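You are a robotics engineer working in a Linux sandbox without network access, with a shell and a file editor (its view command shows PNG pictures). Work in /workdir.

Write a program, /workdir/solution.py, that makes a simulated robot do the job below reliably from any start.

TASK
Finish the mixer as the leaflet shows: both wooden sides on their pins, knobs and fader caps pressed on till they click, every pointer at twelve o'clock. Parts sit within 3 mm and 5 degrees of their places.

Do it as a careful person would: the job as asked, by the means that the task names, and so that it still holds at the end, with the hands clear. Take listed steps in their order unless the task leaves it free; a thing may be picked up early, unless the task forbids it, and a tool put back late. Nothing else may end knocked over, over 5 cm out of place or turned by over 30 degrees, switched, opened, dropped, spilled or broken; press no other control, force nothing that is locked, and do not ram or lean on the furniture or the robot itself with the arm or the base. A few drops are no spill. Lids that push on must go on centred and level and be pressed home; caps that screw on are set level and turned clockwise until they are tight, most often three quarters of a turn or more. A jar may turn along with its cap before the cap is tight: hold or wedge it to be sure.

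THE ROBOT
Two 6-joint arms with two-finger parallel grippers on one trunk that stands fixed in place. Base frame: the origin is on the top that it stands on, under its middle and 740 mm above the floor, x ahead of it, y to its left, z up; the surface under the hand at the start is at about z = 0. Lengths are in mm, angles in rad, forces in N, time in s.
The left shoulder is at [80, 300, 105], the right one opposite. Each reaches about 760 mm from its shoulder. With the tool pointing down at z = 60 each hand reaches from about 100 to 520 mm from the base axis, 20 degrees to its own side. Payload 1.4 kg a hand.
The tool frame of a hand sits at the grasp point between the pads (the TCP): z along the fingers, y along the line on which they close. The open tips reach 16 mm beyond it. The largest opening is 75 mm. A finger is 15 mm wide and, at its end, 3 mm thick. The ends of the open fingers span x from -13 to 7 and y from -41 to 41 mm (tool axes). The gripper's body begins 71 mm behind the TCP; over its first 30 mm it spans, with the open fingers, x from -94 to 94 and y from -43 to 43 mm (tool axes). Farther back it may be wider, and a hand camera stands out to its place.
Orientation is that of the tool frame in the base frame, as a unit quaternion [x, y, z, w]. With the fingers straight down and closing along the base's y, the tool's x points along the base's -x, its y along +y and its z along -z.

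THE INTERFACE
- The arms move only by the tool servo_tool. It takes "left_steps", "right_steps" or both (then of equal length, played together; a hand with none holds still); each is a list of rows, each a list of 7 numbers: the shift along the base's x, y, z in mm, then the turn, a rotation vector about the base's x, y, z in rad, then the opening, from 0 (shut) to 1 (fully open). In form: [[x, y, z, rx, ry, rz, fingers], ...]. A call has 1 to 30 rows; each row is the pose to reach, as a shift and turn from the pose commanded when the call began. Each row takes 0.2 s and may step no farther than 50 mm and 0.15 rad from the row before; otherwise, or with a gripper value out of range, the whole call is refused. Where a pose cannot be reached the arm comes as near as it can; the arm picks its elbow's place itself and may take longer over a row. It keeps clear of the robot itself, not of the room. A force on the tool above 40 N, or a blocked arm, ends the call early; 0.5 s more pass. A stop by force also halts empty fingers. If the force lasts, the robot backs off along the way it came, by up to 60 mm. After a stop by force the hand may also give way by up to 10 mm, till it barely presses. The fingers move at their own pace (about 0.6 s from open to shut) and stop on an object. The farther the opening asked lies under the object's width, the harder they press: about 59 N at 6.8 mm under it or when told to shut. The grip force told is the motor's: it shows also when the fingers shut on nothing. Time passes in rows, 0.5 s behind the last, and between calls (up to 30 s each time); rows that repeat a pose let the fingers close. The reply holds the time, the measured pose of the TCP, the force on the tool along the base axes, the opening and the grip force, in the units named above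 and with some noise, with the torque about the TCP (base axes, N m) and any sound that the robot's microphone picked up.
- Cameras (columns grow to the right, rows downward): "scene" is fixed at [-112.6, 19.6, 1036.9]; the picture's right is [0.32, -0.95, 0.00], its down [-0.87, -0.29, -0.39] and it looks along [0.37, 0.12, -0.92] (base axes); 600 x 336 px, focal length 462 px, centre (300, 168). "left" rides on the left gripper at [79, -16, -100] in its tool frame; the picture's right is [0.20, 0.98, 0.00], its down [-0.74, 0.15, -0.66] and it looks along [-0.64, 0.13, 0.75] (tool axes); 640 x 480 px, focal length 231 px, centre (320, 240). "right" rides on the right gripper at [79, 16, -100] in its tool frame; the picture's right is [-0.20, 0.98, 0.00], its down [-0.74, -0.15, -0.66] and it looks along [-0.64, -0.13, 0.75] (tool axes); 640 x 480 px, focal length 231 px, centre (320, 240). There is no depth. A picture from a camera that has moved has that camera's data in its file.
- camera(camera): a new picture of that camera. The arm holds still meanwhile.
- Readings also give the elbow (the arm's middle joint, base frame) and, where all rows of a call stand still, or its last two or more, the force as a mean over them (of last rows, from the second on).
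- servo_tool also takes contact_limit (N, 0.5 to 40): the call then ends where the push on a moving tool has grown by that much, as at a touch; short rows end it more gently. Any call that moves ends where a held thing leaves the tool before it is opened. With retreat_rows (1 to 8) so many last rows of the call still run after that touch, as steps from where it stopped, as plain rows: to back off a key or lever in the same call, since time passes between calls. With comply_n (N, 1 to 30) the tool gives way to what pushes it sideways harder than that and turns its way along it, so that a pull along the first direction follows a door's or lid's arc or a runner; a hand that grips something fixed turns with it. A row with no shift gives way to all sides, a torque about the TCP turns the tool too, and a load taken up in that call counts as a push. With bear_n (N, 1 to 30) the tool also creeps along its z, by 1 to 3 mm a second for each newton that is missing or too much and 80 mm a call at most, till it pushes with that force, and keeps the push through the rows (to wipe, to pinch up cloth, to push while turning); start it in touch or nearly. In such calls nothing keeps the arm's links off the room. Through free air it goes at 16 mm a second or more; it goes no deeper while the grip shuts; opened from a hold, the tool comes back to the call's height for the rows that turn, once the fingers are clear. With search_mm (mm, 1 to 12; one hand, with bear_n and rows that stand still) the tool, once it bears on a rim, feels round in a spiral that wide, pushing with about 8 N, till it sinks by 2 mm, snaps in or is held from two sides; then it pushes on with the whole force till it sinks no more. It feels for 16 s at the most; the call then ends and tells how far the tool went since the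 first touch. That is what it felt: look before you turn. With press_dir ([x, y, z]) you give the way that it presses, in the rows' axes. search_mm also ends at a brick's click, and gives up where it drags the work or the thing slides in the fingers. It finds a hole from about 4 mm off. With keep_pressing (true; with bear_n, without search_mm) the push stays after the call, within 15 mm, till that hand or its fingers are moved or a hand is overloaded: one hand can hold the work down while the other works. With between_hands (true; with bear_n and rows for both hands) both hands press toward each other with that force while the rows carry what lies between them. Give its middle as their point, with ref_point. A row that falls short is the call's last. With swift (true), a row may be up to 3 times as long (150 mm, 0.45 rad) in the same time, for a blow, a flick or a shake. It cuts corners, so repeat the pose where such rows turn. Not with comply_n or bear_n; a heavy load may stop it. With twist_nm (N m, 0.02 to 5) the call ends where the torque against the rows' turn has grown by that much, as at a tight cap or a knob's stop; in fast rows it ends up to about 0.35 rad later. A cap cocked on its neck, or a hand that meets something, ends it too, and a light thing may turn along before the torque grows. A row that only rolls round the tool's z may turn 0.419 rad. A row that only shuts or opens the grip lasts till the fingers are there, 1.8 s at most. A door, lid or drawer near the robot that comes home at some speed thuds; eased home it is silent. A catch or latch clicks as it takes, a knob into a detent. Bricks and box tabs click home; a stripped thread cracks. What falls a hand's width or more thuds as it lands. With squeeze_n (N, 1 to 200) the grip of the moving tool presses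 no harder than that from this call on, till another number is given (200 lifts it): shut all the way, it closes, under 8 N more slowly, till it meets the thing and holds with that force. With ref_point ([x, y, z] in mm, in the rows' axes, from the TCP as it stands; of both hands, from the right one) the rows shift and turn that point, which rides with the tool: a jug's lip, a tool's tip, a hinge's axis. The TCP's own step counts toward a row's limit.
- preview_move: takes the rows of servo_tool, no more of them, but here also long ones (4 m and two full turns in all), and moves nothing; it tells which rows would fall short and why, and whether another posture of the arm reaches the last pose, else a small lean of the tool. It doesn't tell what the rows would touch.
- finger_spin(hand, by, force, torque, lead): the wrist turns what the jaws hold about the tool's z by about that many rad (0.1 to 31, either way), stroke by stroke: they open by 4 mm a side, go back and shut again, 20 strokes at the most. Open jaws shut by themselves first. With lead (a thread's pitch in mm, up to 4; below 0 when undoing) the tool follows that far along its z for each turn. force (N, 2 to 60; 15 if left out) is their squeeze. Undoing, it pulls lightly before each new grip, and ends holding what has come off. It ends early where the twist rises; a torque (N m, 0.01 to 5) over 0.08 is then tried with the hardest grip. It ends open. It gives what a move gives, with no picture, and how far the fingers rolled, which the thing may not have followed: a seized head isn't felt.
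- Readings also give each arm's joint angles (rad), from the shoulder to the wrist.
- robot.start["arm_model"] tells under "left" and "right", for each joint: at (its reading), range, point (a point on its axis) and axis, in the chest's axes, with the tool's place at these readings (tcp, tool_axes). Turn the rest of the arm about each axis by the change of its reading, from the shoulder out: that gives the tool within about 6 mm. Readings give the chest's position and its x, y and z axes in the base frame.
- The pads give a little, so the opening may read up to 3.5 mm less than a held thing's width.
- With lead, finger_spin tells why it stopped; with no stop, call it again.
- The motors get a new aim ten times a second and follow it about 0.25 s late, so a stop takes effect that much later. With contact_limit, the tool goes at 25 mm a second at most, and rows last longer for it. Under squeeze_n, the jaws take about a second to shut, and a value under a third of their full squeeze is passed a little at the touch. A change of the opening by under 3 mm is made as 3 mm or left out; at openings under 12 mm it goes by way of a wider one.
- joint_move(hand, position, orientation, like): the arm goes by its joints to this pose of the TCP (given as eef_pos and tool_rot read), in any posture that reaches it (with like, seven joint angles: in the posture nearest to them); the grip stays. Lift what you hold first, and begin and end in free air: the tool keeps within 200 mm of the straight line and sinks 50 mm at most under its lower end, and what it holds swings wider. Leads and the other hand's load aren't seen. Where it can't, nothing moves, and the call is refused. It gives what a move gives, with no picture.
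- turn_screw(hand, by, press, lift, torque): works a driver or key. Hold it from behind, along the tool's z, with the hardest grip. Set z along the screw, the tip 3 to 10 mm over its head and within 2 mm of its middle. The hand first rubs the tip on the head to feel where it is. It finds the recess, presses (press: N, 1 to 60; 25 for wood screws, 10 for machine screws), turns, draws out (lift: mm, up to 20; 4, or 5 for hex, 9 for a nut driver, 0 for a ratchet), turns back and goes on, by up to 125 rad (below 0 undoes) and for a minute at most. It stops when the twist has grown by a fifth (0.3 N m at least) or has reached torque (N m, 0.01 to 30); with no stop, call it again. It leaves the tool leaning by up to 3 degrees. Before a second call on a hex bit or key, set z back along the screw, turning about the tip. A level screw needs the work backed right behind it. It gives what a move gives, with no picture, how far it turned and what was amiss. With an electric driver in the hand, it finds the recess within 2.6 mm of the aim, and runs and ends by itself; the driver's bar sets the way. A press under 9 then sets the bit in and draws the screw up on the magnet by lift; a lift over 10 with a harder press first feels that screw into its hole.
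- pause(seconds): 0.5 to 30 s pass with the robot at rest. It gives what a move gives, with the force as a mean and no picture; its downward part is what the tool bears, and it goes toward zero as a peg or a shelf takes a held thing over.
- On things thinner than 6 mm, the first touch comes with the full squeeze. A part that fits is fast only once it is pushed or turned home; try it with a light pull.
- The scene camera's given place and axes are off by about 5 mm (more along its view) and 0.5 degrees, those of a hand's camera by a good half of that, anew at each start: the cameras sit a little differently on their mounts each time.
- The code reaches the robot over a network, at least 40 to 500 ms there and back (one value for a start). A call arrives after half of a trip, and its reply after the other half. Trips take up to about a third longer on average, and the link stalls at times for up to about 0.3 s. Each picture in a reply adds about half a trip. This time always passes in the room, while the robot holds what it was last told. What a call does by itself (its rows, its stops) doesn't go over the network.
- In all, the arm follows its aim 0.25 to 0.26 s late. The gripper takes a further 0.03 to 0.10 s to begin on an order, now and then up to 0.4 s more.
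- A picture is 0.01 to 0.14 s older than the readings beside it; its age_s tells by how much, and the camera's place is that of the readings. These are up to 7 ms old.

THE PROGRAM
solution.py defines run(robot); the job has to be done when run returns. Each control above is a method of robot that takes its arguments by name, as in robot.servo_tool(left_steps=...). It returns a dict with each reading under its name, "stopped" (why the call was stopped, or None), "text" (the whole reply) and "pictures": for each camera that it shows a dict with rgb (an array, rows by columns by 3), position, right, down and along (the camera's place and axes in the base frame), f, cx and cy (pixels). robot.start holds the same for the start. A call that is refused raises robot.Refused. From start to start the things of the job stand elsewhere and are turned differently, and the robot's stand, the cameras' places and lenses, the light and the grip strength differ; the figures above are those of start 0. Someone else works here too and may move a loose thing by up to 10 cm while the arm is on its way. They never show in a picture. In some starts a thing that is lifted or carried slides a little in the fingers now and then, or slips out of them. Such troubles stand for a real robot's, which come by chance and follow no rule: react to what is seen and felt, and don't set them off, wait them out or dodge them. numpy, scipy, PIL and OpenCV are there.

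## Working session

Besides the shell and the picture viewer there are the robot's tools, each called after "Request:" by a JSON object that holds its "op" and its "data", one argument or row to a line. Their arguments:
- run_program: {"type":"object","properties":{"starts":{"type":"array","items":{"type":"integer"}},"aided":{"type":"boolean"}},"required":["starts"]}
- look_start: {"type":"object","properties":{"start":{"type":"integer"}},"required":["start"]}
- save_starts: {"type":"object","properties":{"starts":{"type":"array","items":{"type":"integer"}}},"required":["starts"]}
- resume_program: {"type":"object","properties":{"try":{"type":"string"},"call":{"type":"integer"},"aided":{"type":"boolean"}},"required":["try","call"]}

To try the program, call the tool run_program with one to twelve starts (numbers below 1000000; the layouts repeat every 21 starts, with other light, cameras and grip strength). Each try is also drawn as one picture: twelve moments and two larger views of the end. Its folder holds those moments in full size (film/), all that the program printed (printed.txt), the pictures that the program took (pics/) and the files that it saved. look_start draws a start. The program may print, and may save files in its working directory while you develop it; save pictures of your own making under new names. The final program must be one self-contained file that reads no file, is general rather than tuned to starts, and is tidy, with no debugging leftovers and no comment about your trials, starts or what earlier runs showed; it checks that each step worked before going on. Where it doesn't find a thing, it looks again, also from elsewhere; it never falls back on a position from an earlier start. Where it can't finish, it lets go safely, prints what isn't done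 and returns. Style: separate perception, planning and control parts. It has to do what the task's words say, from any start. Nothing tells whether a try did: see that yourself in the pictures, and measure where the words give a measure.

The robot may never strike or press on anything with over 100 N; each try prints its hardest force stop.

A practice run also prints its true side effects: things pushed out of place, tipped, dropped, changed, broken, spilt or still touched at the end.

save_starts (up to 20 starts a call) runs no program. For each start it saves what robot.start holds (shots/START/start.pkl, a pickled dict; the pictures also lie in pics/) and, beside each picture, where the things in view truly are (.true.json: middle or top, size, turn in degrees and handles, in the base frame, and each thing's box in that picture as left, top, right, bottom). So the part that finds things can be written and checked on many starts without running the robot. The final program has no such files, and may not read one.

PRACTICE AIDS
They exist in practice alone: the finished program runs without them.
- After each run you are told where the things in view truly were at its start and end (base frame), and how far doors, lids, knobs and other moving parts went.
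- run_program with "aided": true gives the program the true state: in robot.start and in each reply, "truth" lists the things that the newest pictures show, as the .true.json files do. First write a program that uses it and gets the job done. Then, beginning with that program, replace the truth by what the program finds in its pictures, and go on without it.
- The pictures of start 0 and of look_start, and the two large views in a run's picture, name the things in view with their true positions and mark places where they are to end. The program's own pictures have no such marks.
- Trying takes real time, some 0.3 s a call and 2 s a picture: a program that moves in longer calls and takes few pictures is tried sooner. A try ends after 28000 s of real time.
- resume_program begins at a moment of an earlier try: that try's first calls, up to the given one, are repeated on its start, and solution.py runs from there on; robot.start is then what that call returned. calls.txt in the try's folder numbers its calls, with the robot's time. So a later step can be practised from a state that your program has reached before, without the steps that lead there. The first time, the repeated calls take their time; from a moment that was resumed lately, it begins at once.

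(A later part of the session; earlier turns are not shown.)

```bash
cd /workdir; ls; wc -l src/*; cat dev/build.sh; cat src/a_geometry.py src/b_robot.py
```

```text
dev
pics
runs
shots
solution.py
src
start0
tmp
   97 src/a_geometry.py
  202 src/b_robot.py
   63 src/c_job.py
  577 src/d_percep.py
  245 src/e_plan.py
  124 src/f_control.py
  316 src/g_job.py
 1624 total
#!/bin/bash
cd /workdir
if [ "$1" = final ]; then cat src/[a-g]_*.py | grep -v '#DBG' > solution.py; else cat src/[a-g]_*.py dev/log.py > solution.py; fi
python3 -c "
import solution" && wc -l solution.py
"""Finish the mixer: both wooden sides, then the knobs, then the fader caps.

The print on the mixer's faceplate is the measuring standard. The hand cameras
calibrate the arms against it, and each part is lined up with its pin, shaft or
lever in a picture that shows both the held part and that print.

Lengths are in mm and angles in rad. A pose is a 4 x 4 matrix; most functions
take stacks of them. Sections: geometry, robot model, job model, perception,
planning, control, the job.
"""
import itertools
from dataclasses import dataclass
from functools import cached_property

import cv2
import numpy as np
from scipy import ndimage
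from scipy.optimize import linear_sum_assignment
from scipy.spatial import cKDTree
from scipy.spatial.transform import Rotation

X, Y, Z = 0, 1, 2
rad = np.radians


# =============================================================================
# Geometry
# =============================================================================

def shift(x=0.0, y=0.0, z=0.0):
    x, y, z = np.broadcast_arrays(x, y, z)
    pose = np.zeros(x.shape + (4, 4)) + np.eye(4)
    pose[..., X, 3], pose[..., Y, 3], pose[..., Z, 3] = x, y, z
    return pose


def turn(axis, angle):
    pose = np.zeros(np.shape(angle) + (4, 4)) + np.eye(4)
    i, j = (axis + 1) % 3, (axis + 2) % 3
    pose[..., i, i] = pose[..., j, j] = np.cos(angle)
    pose[..., j, i], pose[..., i, j] = np.sin(angle), -np.sin(angle)
    return pose


def make_pose(rotation, position):
    pose = shift(*np.moveaxis(np.asarray(position, float), -1, 0))
    pose[..., :3, :3] = rotation
    return pose


def invert(pose):
    back = np.swapaxes(pose[..., :3, :3], -1, -2)
    return make_pose(back, -(back @ pose[..., :3, 3:])[..., 0])


def apply(pose, points):
    """Points (n x 3) moved by a pose, or by each of a stack of poses."""
    return np.asarray(points) @ np.swapaxes(pose[..., :3, :3], -1, -2) + pose[..., None, :3, 3]


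def from_twist(twist):
    """The pose of a rotation vector followed by a shift (six numbers)."""
    twist = np.array(twist, float)
    return make_pose(Rotation.from_rotvec(twist[..., :3]).as_matrix(), twist[..., 3:])


def to_twist(pose):
    rotation = Rotation.from_matrix(pose[..., :3, :3]).as_rotvec()
    return np.concatenate([rotation, pose[..., :3, 3]], -1)


def wrap(angle, period=2 * np.pi):
    return (angle + period / 2) % period - period / 2


def yaw_of(pose):
    return np.arctan2(pose[..., Y, X], pose[..., X, X])


def norm(vectors):
    return np.linalg.norm(vectors, axis=-1)


def ring(radius, z, count=40):
    angles = np.arange(count) * 2 * np.pi / count
    return np.c_[radius * np.cos(angles), radius * np.sin(angles), np.full(count, z)]


def rectangle(half_x, half_y, z):
    return np.array([[half_x, half_y, z], [-half_x, half_y, z],
                     [-half_x, -half_y, z], [half_x, -half_y, z]], float)


def lattice(*axes):
    """Every combination of the given values, one per row."""
    return np.stack(np.meshgrid(*axes, indexing="ij"), -1).reshape(-1, len(axes)).astype(float)


# =============================================================================
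# Robot model
# =============================================================================

SIDES = {"left": 1, "right": -1}
JOINT_LOW = np.array([-2.583, -1.536, 0.30, -1.536, -1.536, -2.059])
JOINT_HIGH = np.array([2.583, 2.059, 3.054, 1.536, 1.536, 2.059])
SHOULDER_OUT, UPPER_ARM, FOREARM, WRIST_LINK = 20.0, 264.0, (245.0, 60.0), 74.0
DOWN = turn(Y, np.pi)
FLANGE = shift(-44.0, 0, -166.3) @ DOWN
LINK_WEIGHTS = ((1, (0, 0, 132), 14.7), (2, (122, 0, 30), 9.8), (3, (0, 0, -37), 4.4),
                (4, (0, 0, 0), 3.9), (5, (-5, 0, -70), 7.8))    # link, centre, N
FULL_OPENING = 75.0
FINGERTIP = 16.0
FINGER_SECTIONS = ((16, -7, 3), (-10, -28, 7), (-30, -46, 16), (-52, -68, 25),
                   (-70, -94, 25))                              # z, back edge x, thickness
FINGER_FRONT = 6.0


def arm_base(side):
    return shift(60.0, 300.0 * side, 105.0)


def link_frames(q):
    """The frames of the six links and of the tool, relative to the arm's base."""
    q = np.moveaxis(np.asarray(q, float), -1, 0)
    steps = (turn(Z, q[0]), shift(SHOULDER_OUT) @ turn(Y, q[1]),
             shift(z=UPPER_ARM) @ turn(Y, q[2] - np.pi / 2),
             shift(FOREARM[0], 0, FOREARM[1]) @ turn(Y, q[3] - np.pi / 2),
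             shift(z=-WRIST_LINK) @ turn(X, q[4]), turn(Z, q[5]), FLANGE)
    return list(itertools.accumulate(steps, np.matmul))


def forward(q):
    return link_frames(q)[-1]


def inverse(tool):
    """Joint angles for a tool pose relative to the arm's base; NaN if out of reach."""
    wrist = tool @ invert(FLANGE)
    x, y, z = np.moveaxis(wrist[..., :3, 3], -1, 0)
    swing = np.arctan2(y, x)
    rest = turn(Z, -swing) @ wrist
    pitch = np.arctan2(rest[..., 0, 2], rest[..., 2, 2])
    lean = -np.arcsin(np.clip(rest[..., 1, 2], -1, 1))
    roll = np.arctan2(rest[..., 1, 0], rest[..., 1, 1])
    out = np.hypot(x, y) - SHOULDER_OUT + WRIST_LINK * np.sin(pitch)
    up = z + WRIST_LINK * np.cos(pitch)
    forearm = np.hypot(*FOREARM)
    cosine = (out ** 2 + up ** 2 - UPPER_ARM ** 2 - forearm ** 2) / (2 * UPPER_ARM * forearm)
    bend = np.arccos(np.where(abs(cosine) < 1, cosine, np.nan))
    shoulder = np.arctan2(out, up) - np.arctan2(forearm * np.sin(bend), UPPER_ARM + forearm * np.cos(bend))
    elbow = bend + np.arctan2(FOREARM[1], FOREARM[0])
    return np.stack([swing, shoulder, elbow, pitch + np.pi - shoulder - elbow, lean, roll], -1)


def joint_margin(q):
    """How far the joints are from their nearest limit; negative if out of reach."""
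    return np.nan_to_num(np.minimum(q - JOINT_LOW, JOINT_HIGH - q).min(-1), nan=-1.0)


def gravity_torques(q):
    frames = link_frames(q)
    torques = np.zeros(np.shape(q))
    for link, centre, weight in LINK_WEIGHTS:
        point = apply(frames[link], [centre])[..., 0, :]
        for joint, axis in enumerate((Z, Y, Y, Y, X, Z)[:link + 1]):
            arm, along = point - frames[joint][..., :3, 3], frames[joint][..., :3, axis]
            torques[..., joint] += weight * (arm[..., X] * along[..., Y] - arm[..., Y] * along[..., X]) / 1000
    return torques


def tool_attitude(heading, pitch=0.0):
    """Fingers down with the camera looking along the heading, then pitched forward."""
    return turn(Z, heading) @ turn(Y, -np.asarray(pitch)) @ DOWN


def camera_mount(side):
    axes = np.array([[0.203 * side, -0.739, -0.642], [0.979, 0.154 * side, 0.133 * side], [0, -0.656, 0.755]])
    return make_pose(Rotation.from_matrix(axes).as_matrix(), [78.5, -16.2 * side, -100.5])


def finger_corners(opening, side):
    """Corners of one finger in the tool frame, four for each cross-section."""
    return np.array([[(x, side * (opening / 2 + t), z) for x in (back, FINGER_FRONT) for t in (0, thick)]
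                     for z, back, thick in FINGER_SECTIONS], float)


def hand_points(opening, side):
    """Points on the hand's surface in the tool frame, for collision checks."""
    points = []
    for finger in SIDES.values():
        corners = finger_corners(opening, finger)
        corners = np.concatenate([corners, (corners[:, 1:2] + corners[:, 3:]) / 2], 1)
        points += [np.linspace(a, b, 4, endpoint=False).reshape(-1, 3) for a, b in zip(corners, corners[1:])]
    half = max(43.0, opening / 2 + 25)
    points.append(lattice(np.linspace(-94, 6, 6), np.linspace(-half, half, 5), [-71]))
    points.append(lattice([-94, -44, 6], [-half, half], [-101]))
    points.append(lattice([66, 100], np.array([-15, 15]) - 16 * side, [-95, -128]))
    points += [ring(32, z, 8) + [-44, 0, 0] for z in (-135, -170)]
    return np.vstack(points)


def wrist_points(q):
    """Points around the wrist motors and under the forearm, relative to the arm's base."""
    frames = link_frames(q)
    return np.concatenate([apply(frames[3], lattice([-40, 72], [-35, 35], [-100, -35, 30])),
                           apply(frames[2], lattice([90, 150, 210], [-35, 35], [25]))], -2)


def body_clearance(points):
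    """For each set of points, the rough gap to the zones that the robot keeps free around its bases and pole."""
    gaps = [norm(points[..., :2] - [-15, 0]) - 45]
    for side in SIDES.values():
        local = abs(points - arm_base(side)[:3, 3] * [1, 1, 0])
        gaps.append(norm(np.maximum(local - [7, 77, 40], 0)) - 37)
        gaps.append(np.hypot(norm(local[..., :2]), np.maximum(local[..., Z] - 130, 0)) - 59)
    return np.min(gaps, (0, -1))


class Calibration:
    """Kalman filter for where the arms and the mixer truly are.

    For each arm the state holds the pose of its base, joint offsets, joint sag
    under gravity and the pose of the camera on its mount. The mixer's x, y and
    yaw come last.
    """

    ARM_SPREAD = np.r_[[0.02] * 3, [5.0] * 3, 0.02, 0.02, 0.02, 0.03, 0.04, 0.03,
                       0, 0.0015, 0.002, 0.005, 0.015, 0, [0.006] * 3, 2.0, 2.0, 3.5]
    SIZE = len(ARM_SPREAD)
    JOINT_NOISE = np.array([1.5, 1.0, 1.0, 1.2, 1.2, 1.2]) * 1e-3

    def __init__(self):
        self.state = np.zeros(2 * self.SIZE + 3)
        self.covariance = np.diag(np.r_[self.ARM_SPREAD, self.ARM_SPREAD, 0, 0, 0] ** 2)

    def _first(self, side):
        return 0 if side > 0 else self.SIZE

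    def _arm(self, side, state=None):
        state = self.state if state is None else state
        return np.split(state[..., self._first(side):self._first(side) + self.SIZE], 4, -1)

    def base(self, side):
        return arm_base(side) @ from_twist(self._arm(side)[0])

    def tool(self, side, q, state=None):
        """The true tool pose at these joint readings."""
        base, offsets, sag, _ = self._arm(side, state)
        return arm_base(side) @ from_twist(base) @ forward(q + offsets + sag * gravity_torques(q))

    def eye(self, side, state=None):
        """The camera's pose in the tool frame."""
        return camera_mount(side) @ from_twist(self._arm(side, state)[3])

    def camera(self, side, q, state=None):
        return self.tool(side, q, state) @ self.eye(side, state)

    def face(self, state=None):
        """The pose of the mixer's faceplate."""
        x, y, yaw = np.moveaxis((self.state if state is None else state)[..., -3:], -1, 0)
        return shift(x, y, FACE_HEIGHT) @ turn(Z, yaw)

    def joints(self, side, tool):
        """The joint readings at which the tool truly has this pose."""
        _, offsets, sag, _ = self._arm(side)
        unsagged = inverse(invert(self.base(side)) @ tool) - offsets
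        return unsagged - sag * gravity_torques(unsagged - sag * gravity_torques(unsagged))

    def set_mixer(self, pose):
        """Forget where the mixer was, and start from this rough pose."""
        self.state[-3:] = pose[X, 3], pose[Y, 3], yaw_of(pose)
        self.covariance[-3:] = self.covariance[:, -3:] = 0
        self.covariance[-3:, -3:] = np.diag([30.0, 30.0, 0.2]) ** 2

    def _correct(self, side, errors_of, noise):
        """One iterated Kalman step on a measurement's errors, given as a function of states."""
        state, step = self.state, 1e-5
        for _ in range(3):
            errors = errors_of(np.vstack([state, state + step * np.eye(len(state))]))
            slope = (errors[1:] - errors[0]).T / step
            by_joint = slope[:, self._first(side) + 6:self._first(side) + 12] * self.JOINT_NOISE
            spread = slope @ self.covariance @ slope.T + by_joint @ by_joint.T + noise
            surprise = np.linalg.solve(spread, errors[0] + slope @ (self.state - state))
            state = self.state - self.covariance @ slope.T @ surprise
        gain = self.covariance @ slope.T
        self.state, self.covariance = state, self.covariance - gain @ np.linalg.solve(spread, gain.T)
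        return surprise

    def note_face(self, side, q, seen, seen_covariance):
        """Take in the faceplate's pose as a camera saw it; returns that pose, refined."""
        def errors_of(states):
            return to_twist(invert(self.camera(side, q, states)) @ self.face(states) @ invert(seen))

        self.covariance[-3:, -3:] += np.diag([0.15, 0.15, 0.0005]) ** 2
        return from_twist(seen_covariance @ self._correct(side, errors_of, seen_covariance)) @ seen

    def note_touch(self, side, q, point, height, spread):
        """Take in that a point of the tool frame rests on something at this height."""
        self._correct(side, lambda states: apply(self.tool(side, q, states), [point])[..., Z] - height, spread ** 2)
```

```bash
cd /workdir; cat src/c_job.py src/d_percep.py | head -c 29000
```

```text
# =============================================================================
# Job model. The faceplate frame has x to the right, y toward twelve o'clock
# and z up. A part's frame lies in the middle of its underside; a knob's pointer
# and the long edges of caps and sides run along y.
# =============================================================================

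FACE_HEIGHT = 48.0
FACE_HALF = (105.0, 95.0)
PLATE_HALF = (122.5, 95.0)
CHANNELS = (-82.0, -42.0, -2.0, 38.0, 80.0)
KNOB_ROWS = {"red": [(x, 68.0) for x in CHANNELS[:4]], "blue": [(x, 26.0) for x in CHANNELS[:4]],
             "yellow": [(CHANNELS[4], 47.0)]}
FADER_TRAVEL = (-76.0, -10.0)
TICK_PITCH = 7.5
BLADE_HALF = 4.0


def printed_marks():
    """Centres of the ticks beside the faders and of the dots around the shafts."""
    marks = [(x + side * 10.5, -73 + TICK_PITCH * k) for x in CHANNELS for side in (-1, 1) for k in range(9)]
    for colour, shafts in KNOB_ROWS.items():
        radius = 16.5 if colour == "yellow" else 13.5
        marks += [(x + radius * np.sin(a), y + radius * np.cos(a))
                  for x, y in shafts for a in rad(27) * np.arange(-5, 6)]
    return np.c_[marks, np.zeros(len(marks))]


MARKS = printed_marks()


@dataclass(eq=False)
class Kind:
    """A sort of part. Its places are on the faceplate; a cap's y is where its lever is found."""
    colour: str
    form: str
    corners: np.ndarray
    places: list
    entry: float        # height of its underside over the faceplate when it meets its pin, shaft or lever
    seat: float         # the same when it is home

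    def __post_init__(self):
        self.name = f"{self.colour} {self.form}"
        self.half = abs(self.corners).max(0) * [1, 1, 0.5]
        self.height = 2 * self.half[Z]
        self.period = 2 * np.pi if self.form == "knob" else np.pi


def knob(colour, radius):
    corners = np.vstack([ring(radius + 0.1, 0), ring(radius - 0.8, 17.2), ring(radius - 1.6, 18)])
    return Kind(colour, "knob", corners, KNOB_ROWS[colour], 12.5, 1.5)


def cap(colour, channels):
    corners = np.vstack([rectangle(7, 12, 0), rectangle(6.5, 11.5, 13.4), rectangle(5.9, 10.9, 14)])
    return Kind(colour, "cap", corners, [(x, np.mean(FADER_TRAVEL)) for x in channels], 10.0, 1.5)


SIDE_PANEL = Kind("walnut", "side", np.vstack([rectangle(8, 95, 0), rectangle(8, 95, 52.5), rectangle(6.5, 93.5, 54)]),
                  [(-114.0, 0.0), (114.0, 0.0)], -20.0, -42.5)
STEPS = (SIDE_PANEL, knob("red", 8.5), knob("blue", 8.5), knob("yellow", 11.5),
         cap("white", CHANNELS[:4]), cap("green", CHANNELS[4:]))


# =============================================================================
# Perception
# =============================================================================

class View:
    """One picture of a hand camera, with the arm's state when it was taken."""

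    def __init__(self, picture, side, q, opening, calibration):
        self.rgb, self.focal = picture["rgb"], picture["f"]
        self.centre = np.array([picture["cx"], picture["cy"]], float)
        self.size = np.array(self.rgb.shape[1::-1])
        self.side, self.q, self.opening = side, q, opening
        self.locate(calibration)

    def locate(self, calibration):
        self.pose, self.eye = calibration.camera(self.side, self.q), calibration.eye(self.side)

    @property
    def tool(self):
        return self.pose @ invert(self.eye)

    def project(self, points):
        """Where points of the base frame show."""
        points = (points - self.pose[:3, 3]) @ self.pose[:3, :3]
        return points[..., :2] / np.maximum(points[..., 2:], 1.0) * self.focal + self.centre

    def contains(self, pixels, margin=0):
        return ((pixels > margin) & (pixels < self.size - margin)).all(-1)

    def shows(self, pixels):
        """Which of these pixels lie in the picture and beside the hand."""
        shown = self.contains(pixels, 6)
        shown[shown] = ~self.hand_mask[tuple(pixels[shown].astype(int).T[::-1])]
        return shown

    def on_level(self, pixels, z):
        """Where the rays through these pixels meet a horizontal plane."""
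        rays = np.c_[(pixels - self.centre) / self.focal, np.ones(len(pixels))] @ self.pose[:3, :3].T
        return self.pose[:3, 3] + rays * ((z - self.pose[Z, 3]) / np.minimum(rays[:, 2:], -1e-3))

    def silhouette(self, points):
        return cv2.convexHull(np.clip(self.project(points), -3000, 3000).astype(np.float32))[:, 0]

    def mask(self, bodies, margin):
        """The pixels within a margin of convex bodies, each given by its corners."""
        mask = np.zeros(self.rgb.shape[:2], np.uint8)
        for corners in bodies:
            cv2.fillConvexPoly(mask, self.silhouette(corners).astype(np.int32), 1)
        return cv2.dilate(mask, np.ones((2 * margin + 1,) * 2, np.uint8)) > 0

    @cached_property
    def hand_mask(self):
        bodies = [lattice([-70, 8], [-46, 46], [-68, -101]), lattice([-70, 0], [-32, 32], [-101, -125])]
        for finger in SIDES.values():
            corners = finger_corners(self.opening, finger)
            bodies += [np.vstack(pair) for pair in zip(corners, corners[1:])]
        return self.mask([apply(self.tool, body) for body in bodies], 4)


def sample(image, pixels):
    """The image's values at a two-dimensional array of pixel positions."""
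    pixels = (pixels - 0.5).astype(np.float32)
    return cv2.remap(image, pixels[..., 0], pixels[..., 1], cv2.INTER_CUBIC, borderMode=cv2.BORDER_REPLICATE)


# ---- The faceplate ----------------------------------------------------------

def bright_spots(view):
    """Centres of small bright marks, as directions in the camera frame."""
    grey = view.rgb.astype(np.float32).mean(2)
    ground = cv2.medianBlur(grey.astype(np.uint8), 11).astype(np.float32)
    rise = np.clip(grey - ground, 0, None)
    count, labels, stats, _ = cv2.connectedComponentsWithStats((rise > np.maximum(10, 0.2 * ground)).astype(np.uint8))
    grown = np.where(labels > 0, labels, cv2.dilate(labels.astype(np.float32), np.ones((3, 3))).astype(int)).ravel()
    rows, columns = np.indices(grey.shape) + 0.5
    mass = np.bincount(grown, rise.ravel(), count) + 1e-9
    centres = np.stack([np.bincount(grown, (rise * c).ravel(), count) / mass for c in (columns, rows)], 1)
    whole = (stats[:, :2] > 0).all(1) & (stats[:, :2] + stats[:, 2:4] < view.size).all(1)
    return (centres[whole & (stats[:, 4] <= 110)] - view.centre) / view.focal


@dataclass
class FaceFix:
    """The faceplate's pose in a camera's frame. The score counts the marks that fit."""
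    pose: np.ndarray
    covariance: np.ndarray = None
    score: float = 0.0


def lock_on_marks(pose, spots, focal):
    """Refine the faceplate's pose by pairing its marks with the nearest bright spots."""
    for reach in (3, 3, 3, 2.5, 2, 1.5, 1, 0.5, 0.5):
        points = apply(pose, MARKS)
        depth = np.maximum(points[:, Z], 1.0)
        expected = points[:, :2] / depth[:, None]
        distance, nearest = spots.query(expected)
        limit = np.maximum(reach / depth, 0.7 / focal)
        paired = (distance < limit) & (depth > 30)
        if paired.sum() < 10:
            return FaceFix(pose)
        (x, y), near, zero = expected[paired].T, 1 / depth[paired], np.zeros(paired.sum())
        weight = np.tile(1 / np.hypot(1, 3 * distance[paired] / limit[paired]), 2)
        slope = np.r_[np.c_[-x * y, 1 + x * x, -y, near, zero, -x * near],
                      np.c_[-1 - y * y, x * y, x, zero, near, -y * near]] * weight[:, None]
        error = (spots.data[nearest[paired]] - expected[paired]).T.ravel() * weight
        information = slope.T @ slope + 1e-12 * np.eye(6)
        pose = from_twist(np.linalg.solve(information, slope.T @ error)) @ pose
    score = np.exp(-(distance[paired] * focal / 0.4) ** 2).sum()
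    return FaceFix(pose, np.linalg.inv(information) * (0.4 / focal) ** 2, score)


def better_fix(fix, rival):
    """The first fix, unless the rival is clearly better."""
    return rival if rival.score > 1.1 * fix.score + 3 else fix


def track_face(view, face):
    """The faceplate's pose, given that it is within a few mm of where it is expected.

    The faders' ticks also fit when they are one place off, so those poses get their chance.
    """
    spots = cKDTree(bright_spots(view))
    fix = lock_on_marks(invert(view.pose) @ face, spots, view.focal)
    rivals = [lock_on_marks(fix.pose @ shift(y=step), spots, view.focal) for step in (-TICK_PITCH, TICK_PITCH)]
    return better_fix(fix, max(rivals, key=lambda rival: rival.score))


def search_face(view, face, reach, yaws, tilts):
    """The faceplate's pose, by a vote over shifts, turns and camera tilts about the expected one."""
    spots = cKDTree(bright_spots(view))
    pixels = spots.data * view.focal + view.centre
    expected_camera, guesses = view.pose, []
    for about_x, about_y in itertools.product(tilts, tilts):
        view.pose = expected_camera @ from_twist([about_x, about_y, 0, 0, 0, 0])
        found = view.on_level(pixels, FACE_HEIGHT)[:, :2] - face[:2, 3]
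        found = found[norm(found) < reach + 130]
        for yaw in yaw_of(face) + yaws:
            cells = ((found[:, None] - apply(turn(Z, yaw), MARKS)[:, :2]).reshape(-1, 2) + reach) / 2
            cells = cells[((cells >= 0) & (cells < reach)).all(1)].astype(int)
            votes = np.bincount(cells @ [reach, 1], minlength=reach ** 2).reshape(reach, reach).astype(np.float32)
            votes = cv2.GaussianBlur(votes, (0, 0), 0.7) - cv2.GaussianBlur(votes, (0, 0), 3)
            for _ in range(2):
                i, j = np.unravel_index(votes.argmax(), votes.shape)
                place = face[:3, 3] + [2 * i + 1 - reach, 2 * j + 1 - reach, 0]
                guesses.append((votes[i, j], invert(view.pose) @ shift(*place) @ turn(Z, yaw)))
                votes[max(i - 2, 0):i + 3, max(j - 2, 0):j + 3] = 0
    view.pose = expected_camera
    guesses.sort(key=lambda guess: -guess[0])
    return max((lock_on_marks(pose, spots, view.focal) for _, pose in guesses[:30]), key=lambda fix: fix.score)


def find_mixer(views):
    """The faceplate's rough pose, from wherever small bright marks crowd together; or None."""
    crowds = []
    for view in views:
        places = view.on_level(bright_spots(view) * view.focal + view.centre, FACE_HEIGHT)
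        places = places[norm(places - view.pose[:3, 3]) < 520]
        if len(places):
            crowd = max(norm(places[:, None] - places) < 110, key=np.sum)
            crowds.append((crowd.sum(), view, places[crowd].mean(0)))
    best_score, best_pose = 40.0, None
    for _, view, middle in sorted(crowds, key=lambda crowd: -crowd[0]):
        fix = search_face(view, shift(*middle), 100, rad(np.arange(0, 360, 3)), rad([-3, 0, 3]))
        if fix.score > best_score:
            best_score, best_pose = fix.score, view.pose @ fix.pose
        if best_score > 90:
            break
    return best_pose


def lever_evidence(view, face, channel, ys):
    """For each y, how clearly both ends of a light blade show on this fader's dark slot."""
    camera, step = apply(invert(face), view.pose[None, :3, 3])[0], ys[1] - ys[0]
    pixels = view.project(apply(face, lattice([channel], ys, [1.0])))
    light = np.log(sample(view.rgb.astype(np.float32).mean(2), pixels[None])[0].clip(0) + 15)
    usable = view.shows(pixels) & (ys > ys[0] + 1.5) & (ys < ys[-1] - 1.5)
    rise = ndimage.gaussian_filter1d(light, 0.7 / step, order=1) / step * usable
    overhang = (ys - camera[Y]) * min(1 / abs(channel - camera[X]), 8.5 / camera[Z])
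    ends = [-end * np.interp(ys + end * (BLADE_HALF + np.maximum(end * overhang, 0)), ys, rise) for end in (-1, 1)]
    return np.minimum(*ends).clip(0) * np.exp(-abs(overhang) / 3) * norm(np.gradient(pixels, axis=0))


def find_lever(sightings, channel):
    """The y of a fader's lever, from views with the faceplate's pose in each."""
    ys = np.arange(*FADER_TRAVEL, 0.1)
    return ys[sum(lever_evidence(view, face, channel, ys) for view, face in sightings).argmax()]


# ---- Loose parts ------------------------------------------------------------

HUES = {"red": (-30, 20, 0.45), "walnut": (-68, -20, 0.2), "yellow": (-105, -68, 0.5),
        "green": (-168, -120, 0.4), "blue": (105, 152, 0.33)}       # from, to (degrees), least depth


@dataclass(eq=False)
class Part:
    """A part on the table. Support grows with each sighting; doubt is less for a near and full view."""
    kind: Kind
    pose: np.ndarray
    support: float
    doubt: float

    def overlaps(self, other):
        offset = abs((invert(self.pose) @ other.pose)[:2, 3])
        return other.kind is self.kind and (offset < ((25, 130) if self.kind.form == "side" else 20)).all()


def table_tint(views):
    """The colour that the grey table has in these views of one camera."""
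    colours = []
    for view in views:
        pixels = lattice(np.arange(10, view.size[0], 12), np.arange(10, 0.4 * view.size[1], 12))
        places = view.on_level(pixels, 0)
        columns, rows = pixels[(places[:, X] > 0) & (norm(places - view.pose[:3, 3]) < 500)].astype(int).T
        colours.append(view.rgb[rows, columns])
    return np.median(np.vstack(colours), 0)


def colour_masks(view, tint):
    """For each colour, pairs of masks: pixels that clearly have it, and those that may."""
    logs = np.log(cv2.GaussianBlur(view.rgb * (1 / tint).astype(np.float32), (0, 0), 0.8) + 0.07)
    redness, blueness = logs[..., 0] - logs[..., 1], logs[..., 2] - logs[..., 1]
    hue, depth = np.degrees(np.arctan2(blueness, redness)), np.hypot(redness, blueness)
    masks = {colour: [((hue > low) & (hue < high) & (depth > least),) * 2]
             for colour, (low, high, least) in HUES.items()}
    light = cv2.morphologyEx(logs.mean(2), cv2.MORPH_CLOSE, np.ones((3, 3), np.uint8))
    levels = [(light > level) & (depth < 0.3) for level in np.arange(-0.3, 1.1, 0.11)]
    masks["white"] = list(zip(levels[1:], levels))
    return masks


def fill_of(hull, layers):
    """The area within a convex outline, and each layer's count of pixels there."""
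    low = np.maximum(hull.min(0).astype(int), 0)
    high = np.maximum(hull.max(0).astype(int) + 1, 0)
    window = layers[low[1]:high[1], low[0]:high[0]]
    if not window.size:
        return np.zeros(layers.shape[2])
    inside = cv2.fillConvexPoly(np.zeros(window.shape[:2], np.uint8), np.int32((hull - low - 0.5) * 8), 1, shift=3)
    return window[inside > 0].sum(0)


def match_silhouette(view, kind, pose, layers):
    """Slide and turn a standing part until it covers the colour best. Returns its pose and the match."""
    core = kind.corners[kind.corners[:, Z] > 0] if kind.colour == "white" else kind.corners
    halo = kind.corners + 5 * np.sign(kind.corners - [0, 0, kind.half[Z]])
    least_shown = 0.25 if kind is SIDE_PANEL else 0.75

    def match(pose):
        hull = view.silhouette(apply(pose, core))
        clear, _, seen = fill_of(hull, layers)
        around = fill_of(view.silhouette(apply(pose, halo)), layers)[1]
        around -= fill_of(view.silhouette(apply(pose, kind.corners)), layers)[1]
        return clear / (max(seen, least_shown * cv2.contourArea(hull), 1) + around)

    best, lever = match(pose), kind.half[Y]
    for step in (32, 16, 8, 4, 2, 1) if kind.form == "side" else (2, 1):
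        moves = [shift(x=step), shift(y=step)] + [turn(Z, step / lever)] * (kind.form != "knob")
        moves += [invert(move) for move in moves]
        for _ in range(4):
            score, moved = max(((match(pose @ move), pose @ move) for move in moves), key=lambda pair: pair[0])
            if score <= best:
                break
            best, pose = score, moved
    return pose, best


def find_parts(view, tint, kinds, blind):
    """The standing parts that a view shows outside its blind pixels."""
    found, masks = [], colour_masks(view, tint)
    for kind in kinds:
        height = kind.height * (0.85 if kind.colour == "white" else 0.5)
        for clear, maybe in masks[kind.colour]:
            layers = np.dstack([clear & ~blind, maybe & ~blind, ~blind])
            _, labels, stats, centres = cv2.connectedComponentsWithStats(layers[..., 0].astype(np.uint8))
            places = view.on_level(centres + 0.5, height)
            distances = norm(places - view.pose[:3, 3])
            depths = (places - view.pose[:3, 3]) @ view.pose[:3, Z]
            sizes = stats[:, 4] * (depths / view.focal) ** 2 * depths / distances / (4 * kind.half[X] * kind.half[Y])
            for i in np.flatnonzero((stats[:, 4] > 20) & (sizes > 0.25) & (sizes < 4.5) & (places[:, X] > -45)
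                                    & (places[:, X] < 700) & (distances < 700)):
                spread = np.cov(view.on_level(np.argwhere(labels == i)[:, ::-1] + 0.5, height)[:, :2].T)
                across = np.linalg.eigh(spread)[1][:, 0]
                start = shift(*places[i, :2]) @ turn(Z, np.arctan2(across[Y], across[X]))
                pose, match = match_silhouette(view, kind, start, layers)
                if match > (0.72 if kind is SIDE_PANEL else 0.62):
                    pose = pose @ turn(Z, pointer_turn(view, kind, pose)) if kind.form == "knob" else pose
                    hidden = 1 - view.shows(view.project(apply(pose, kind.corners))).mean()
                    found.append(Part(kind, pose, match, distances[i] * (1 + 2 * hidden) / match))
    found.sort(key=lambda part: -part.support)
    return [part for i, part in enumerate(found) if not any(map(part.overlaps, found[:i]))]


# ---- The exact pose of one part ---------------------------------------------

def ink(view, kind):
    """An image in which the part's pointer or line is bright."""
    rgb = view.rgb.astype(np.float32)
    return rgb.min(2) if kind.colour in ("red", "blue") else -rgb.max(2)


def marking(kind):
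    """Points along a knob's pointer or a cap's line, and the direction across it."""
    if kind.form == "knob":
        return lattice([0], np.linspace(1.3, kind.half[Y] - 2.4, 8), [kind.height]), np.array([1.0, 0, 0])
    return lattice(np.linspace(-4, 4, 8), [0], [kind.height]), np.array([0, 1.0, 0])


def pointer_turn(view, kind, pose):
    """How far a knob's pointer is turned from the pose's y axis, roughly."""
    angles = rad(np.arange(-180, 180, 4))
    rays = apply(pose @ turn(Z, angles), marking(kind)[0][1:-1])
    strength = sample(ink(view, kind), view.project(rays)).mean(1)
    return angles[ndimage.gaussian_filter1d(strength, 2, mode="wrap").argmax()]


def outline(view, kind, pose):
    """Points of the part on its silhouette, and the outward direction in the picture at each."""
    pixels = view.project(apply(pose, kind.corners))
    first = cv2.convexHull(pixels.astype(np.float32), returnPoints=False)[:, 0]
    second = np.roll(first, -1)
    along = pixels[second] - pixels[first]
    ends = np.r_[0, np.cumsum(norm(along))]
    steps = np.arange(0.75, ends[-1], max(1.5, ends[-1] / 600))
    edge = np.searchsorted(ends, steps) - 1
    share = ((steps - ends[edge]) / norm(along)[edge])[:, None]
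    normals = along[edge, ::-1] * [1, -1] / norm(along)[edge, None]
    normals *= np.sign(((pixels[first[edge]] - pixels.mean(0)) * normals).sum(1))[:, None]
    return kind.corners[first[edge]] * (1 - share) + kind.corners[second[edge]] * share, normals


def edge_offsets(image, pixels, normals, reach):
    """How far along each normal the strongest nearby edge lies, and its strength."""
    offsets = np.arange(-reach - 1, reach + 1.01, 0.5)
    profiles = sample(image, pixels[:, None] + offsets[:, None] * normals[:, None])
    slopes, offsets = norm(profiles[:, 2:] - profiles[:, :-2]), offsets[1:-1]
    peak = np.clip((slopes * np.exp(-(offsets / reach) ** 2 / 2)).argmax(1), 1, len(offsets) - 2)
    before, top, after = np.take_along_axis(slopes, peak[:, None] + [-1, 0, 1], 1).T
    return offsets[peak] + 0.25 * np.clip((before - after) / np.minimum(before - 2 * top + after, -1e-6), -2, 2), top


def line_offsets(view, kind, pose):
    """Points of the pointer or line, with normals, how far off it shows and its contrast."""
    points, across = marking(kind)
    offsets = np.linspace(-2.4, 2.4, 25)
    pixels = view.project(apply(pose, points[:, None] + offsets[:, None] * across).reshape(len(points), -1, 3))
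    profiles = sample(ink(view, kind), pixels)
    flanks = np.linspace(profiles[:, :2].mean(1), profiles[:, -2:].mean(1), len(offsets)).T
    contrast = (profiles - flanks).max(1)
    mass = np.clip(profiles - flanks - 0.25 * contrast[:, None], 1e-6, None)
    shown = (pixels * mass[..., None]).sum(1) / mass.sum(1)[:, None]
    centres = pixels[:, len(offsets) // 2]
    normal = (centres[-1] - centres[0])[::-1] * [1, -1] / norm(centres[-1] - centres[0])
    return points, np.tile(normal, (len(points), 1)), (shown - centres) @ normal, contrast


def fit_part(view, kind, pose, pivot, spread, held=False):
    """Refine a part's pose on its outline and marking. Returns it and the share of the outline that fits.

    The spread says how far the pose may be off: turns about and shifts along the pivot's axes.
    """
    rgb = view.rgb.astype(np.float32)
    image = np.dstack([rgb.mean(2) * (1.0 if kind.colour == "white" else 0.35),
                       rgb[..., 0] - rgb[..., 1], rgb[..., 2] - rgb[..., 1]])
    prior, twist = np.array(spread, float) ** -2, np.zeros(6)
    start = invert(pivot) @ pose
    for stage, reach in enumerate((5, 4, 3, 2, 2, 1.5, 1.5)):
        pose = pivot @ from_twist(twist) @ start
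        if stage == 3 and kind.form == "knob" and spread[Z] > 0.1:
            twist[Z] += pointer_turn(view, kind, pose)
            pose = pivot @ from_twist(twist) @ start
        points, normals = outline(view, kind, pose)
        pixels, in_tool = view.project(apply(pose, points)), apply(invert(view.tool) @ pose, points)
        if held and kind.form != "side":
            free = (in_tool[:, X] > FINGER_FRONT + 2) | (abs(in_tool[:, Y]) < view.opening / 2 - 2.5)
        else:
            free = view.shows(pixels)
        if free.sum() < 12:
            return pose, 0.0
        points, normals = points[free], normals[free]
        offsets, strength = edge_offsets(image, pixels[free], normals, reach)
        share = np.mean((abs(offsets) < 1) & (strength > 5))
        weights = np.clip(strength / 15, 0, 1) ** 2 / 0.6 ** 2
        if stage >= 3 and kind.form != "side":
            on_line, across, line, contrast = line_offsets(view, kind, pose)
            points, normals, offsets = np.r_[points, on_line], np.r_[normals, across], np.r_[offsets, line]
            weights = np.r_[weights, np.clip(contrast / 20, 0, 1) ** 2 / 0.15 ** 2]
        trials = view.project(apply(pivot @ from_twist(twist + 1e-4 * np.eye(7, 6, -1)) @ start, points))
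        slope = ((trials[1:] - trials[0]) * normals).sum(-1).T / 1e-4
        change = np.zeros(6)
        for tightness in (1.5, 3, 4.5, 6):
            robust = weights / (1 + ((offsets - slope @ change) * tightness / reach) ** 2)
            change = np.linalg.solve(slope.T @ (slope * robust[:, None]) + np.diag(prior),
                                     slope.T @ (robust * offsets) - prior * twist)
        twist += change
    return pivot @ from_twist(twist) @ start, share


def fit_standing(view, kind, pose):
    """The exact pose of a part that stands upright near this pose, and the share of its outline that fits."""
    turning, rising = (0.2 if kind.form == "knob" else 0.08), (3 if kind is SIDE_PANEL else 0.01)
    return fit_part(view, kind, pose, pose, [1e-4, 1e-4, turning, 3, 3, rising])


class Hold:
    """Where a part sits in the fingers, kept relative to the hand's camera."""

    def __init__(self, move, calibration, in_tool):
        self.move, self.kind, self.calibration = move, move.kind, calibration
        self.in_camera = invert(calibration.eye(move.side)) @ in_tool

    @property
    def in_tool(self):
        return self.calibration.eye(self.move.side) @ self.in_camera

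    @property
    def points(self):
        return apply(self.in_tool, lattice([-1, 1], np.linspace(-1, 1, 7), [0]) * self.kind.half)

    def _fit(self, view, spread, drops):
        poses = view.pose @ self.in_camera @ shift(z=-np.array(drops))
        fits = [fit_part(view, self.kind, pose, pose, spread, held=True) for pose in poses]
        pose, share = max(fits[0], *((pose, share - 0.1) for pose, share in fits), key=lambda fit: fit[1])
        log("  hold", np.round([f[1] for f in fits], 2), tw(invert(view.pose @ self.in_camera) @ pose))  #DBG
        if share > 0.4:
            self.in_camera = invert(view.pose) @ pose
        return share > 0.4

    def measure(self, view):
        """Find the part right after it was gripped, when its height in the fingers is known."""
        if self.kind is SIDE_PANEL:
            return self._fit(view, [0.02, 0.003, 0.03, 1.5, 4, 2], [0])
        return self._fit(view, [0.003, 0.003, 0.2 if self.kind.form == "knob" else 0.05, 2.5, 2.5, 0.01], [0])

    def follow(self, view):
        """Find the part again; it may have slid down since."""
        if self.kind is SIDE_PANEL:
            return self._fit(view, [0.02, 0.001, 0.01, 0.2, 2, 2], [0, 4, 8])
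        return self._fit(view, [0.003, 0.003, 0.02, 0.2, 0.2, 3], [0, 4, 8])

    def deepen(self, drop):
        """The part proved to hang that much lower. It looks as it did, so it lies farther along the line of sight."""
        sight = apply(self.in_camera, [[0, 0, self.kind.height]])[0]
        self.in_camera = shift(*sight * drop / -(sight @ self.in_camera[:3, Z])) @ self.in_camera


# ---- Everything else on the table -------------------------------------------

def stereo_points(first, second):
    """Points on textured things above the table that two neighbouring views both show."""
    focal, size = 150.0, (520, 330)
    baseline = second.pose[:3, 3] - first.pose[:3, 3]
    right = baseline / norm(baseline)
    down = np.cross(first.pose[:3, Z] + second.pose[:3, Z], right)
    axes = np.c_[right, down / norm(down), np.cross(right, down / norm(down))]
    lens = np.array([[focal, 0, size[0] / 2], [0, focal, size[1] / 2], [0, 0, 1]])
    images, usable = [], []
    for view in (first, second):
        own = np.array([[view.focal, 0, view.centre[0] - 0.5], [0, view.focal, view.centre[1] - 0.5], [0, 0, 1]])
        warp = lens @ axes.T @ view.pose[:3, :3] @ np.linalg.inv(own)
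        grey = cv2.GaussianBlur(cv2.cvtColor(view.rgb, cv2.COLOR_RGB2GRAY), (0, 0), 0.8)
        images.append(cv2.warpPerspective(grey, warp, size))
        usable.append(cv2.erode(cv2.warpPerspective(np.uint8(~view.hand_mask), warp, size), np.ones((7, 7))) > 0)
    matcher = cv2.StereoSGBM_create(0, 80, 5, P1=200, P2=1600, disp12MaxDiff=1, uniquenessRatio=12,
                                    speckleWindowSize=200, speckleRange=1)
    disparity = matcher.compute(*images) / 16
    texture = cv2.blur(abs(cv2.Sobel(np.log(images[0] + np.float32(15)), -1, 1, 0)), (5, 5))
    rows, columns = np.nonzero((disparity > 8) & usable[0] & (texture > 0.1))
    both = usable[1][rows, np.maximum(columns - disparity[rows, columns].round().astype(int), 0)]
    rows, columns = rows[both], columns[both]
    rays = np.c_[columns, rows, np.ones(len(rows))] @ np.linalg.inv(lens).T @ axes.T
    rays *= (focal * norm(baseline) / disparity[rows, columns])[:, None]
    points, ranges, height = first.pose[:3, 3] + rays, norm(rays), first.pose[Z, 3]
    return points[(ranges > 0.76 * height) & (ranges < 2 * height) & (points[:, Z] > 14 + 0.03 * ranges)
                  & (points[:, Z] < height - 110)]


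# ---- All that is known of the table -----------------------------------------

@dataclass(eq=False)
class Slot:
    """A part's place on the faceplate."""
    kind: Kind
    x: float
    y: float
    filled: bool = False


def solid_distance(points, pose, half, rounded=False):
    """Distance to a box or an upright cylinder that stands on the pose; negative inside."""
    local = abs((points - pose[:3, 3]) @ pose[:3, :3] - [0, 0, half[Z]])
    if rounded:
        local[..., X], local[..., Y] = np.hypot(local[..., X], local[..., Y]), 0
    beyond = local - half
    return norm(np.maximum(beyond, 0)) + np.minimum(beyond.max(-1), 0)


class Scene:
    """The loose parts, the mixer's slots, and a distance map of everything else on the table."""

    CELL, CORNER, CELLS = 8.0, np.array([-160.0, -960.0, 0.0]), (125, 240, 50)

    def __init__(self, calibration):
        self.calibration = calibration
        self.slots = [Slot(kind, *place) for kind in STEPS for place in kind.places]
        self.parts = []
        self.tints = {}
        self.clutter = np.full(self.CELLS, 500.0)

    def open_slots(self, kind):
        return [slot for slot in self.slots if slot.kind is kind and not slot.filled]

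    def candidates(self, kind):
        """The best supported parts of a kind, one for each open slot."""
        parts = sorted((part for part in self.parts if part.kind is kind), key=lambda par
```

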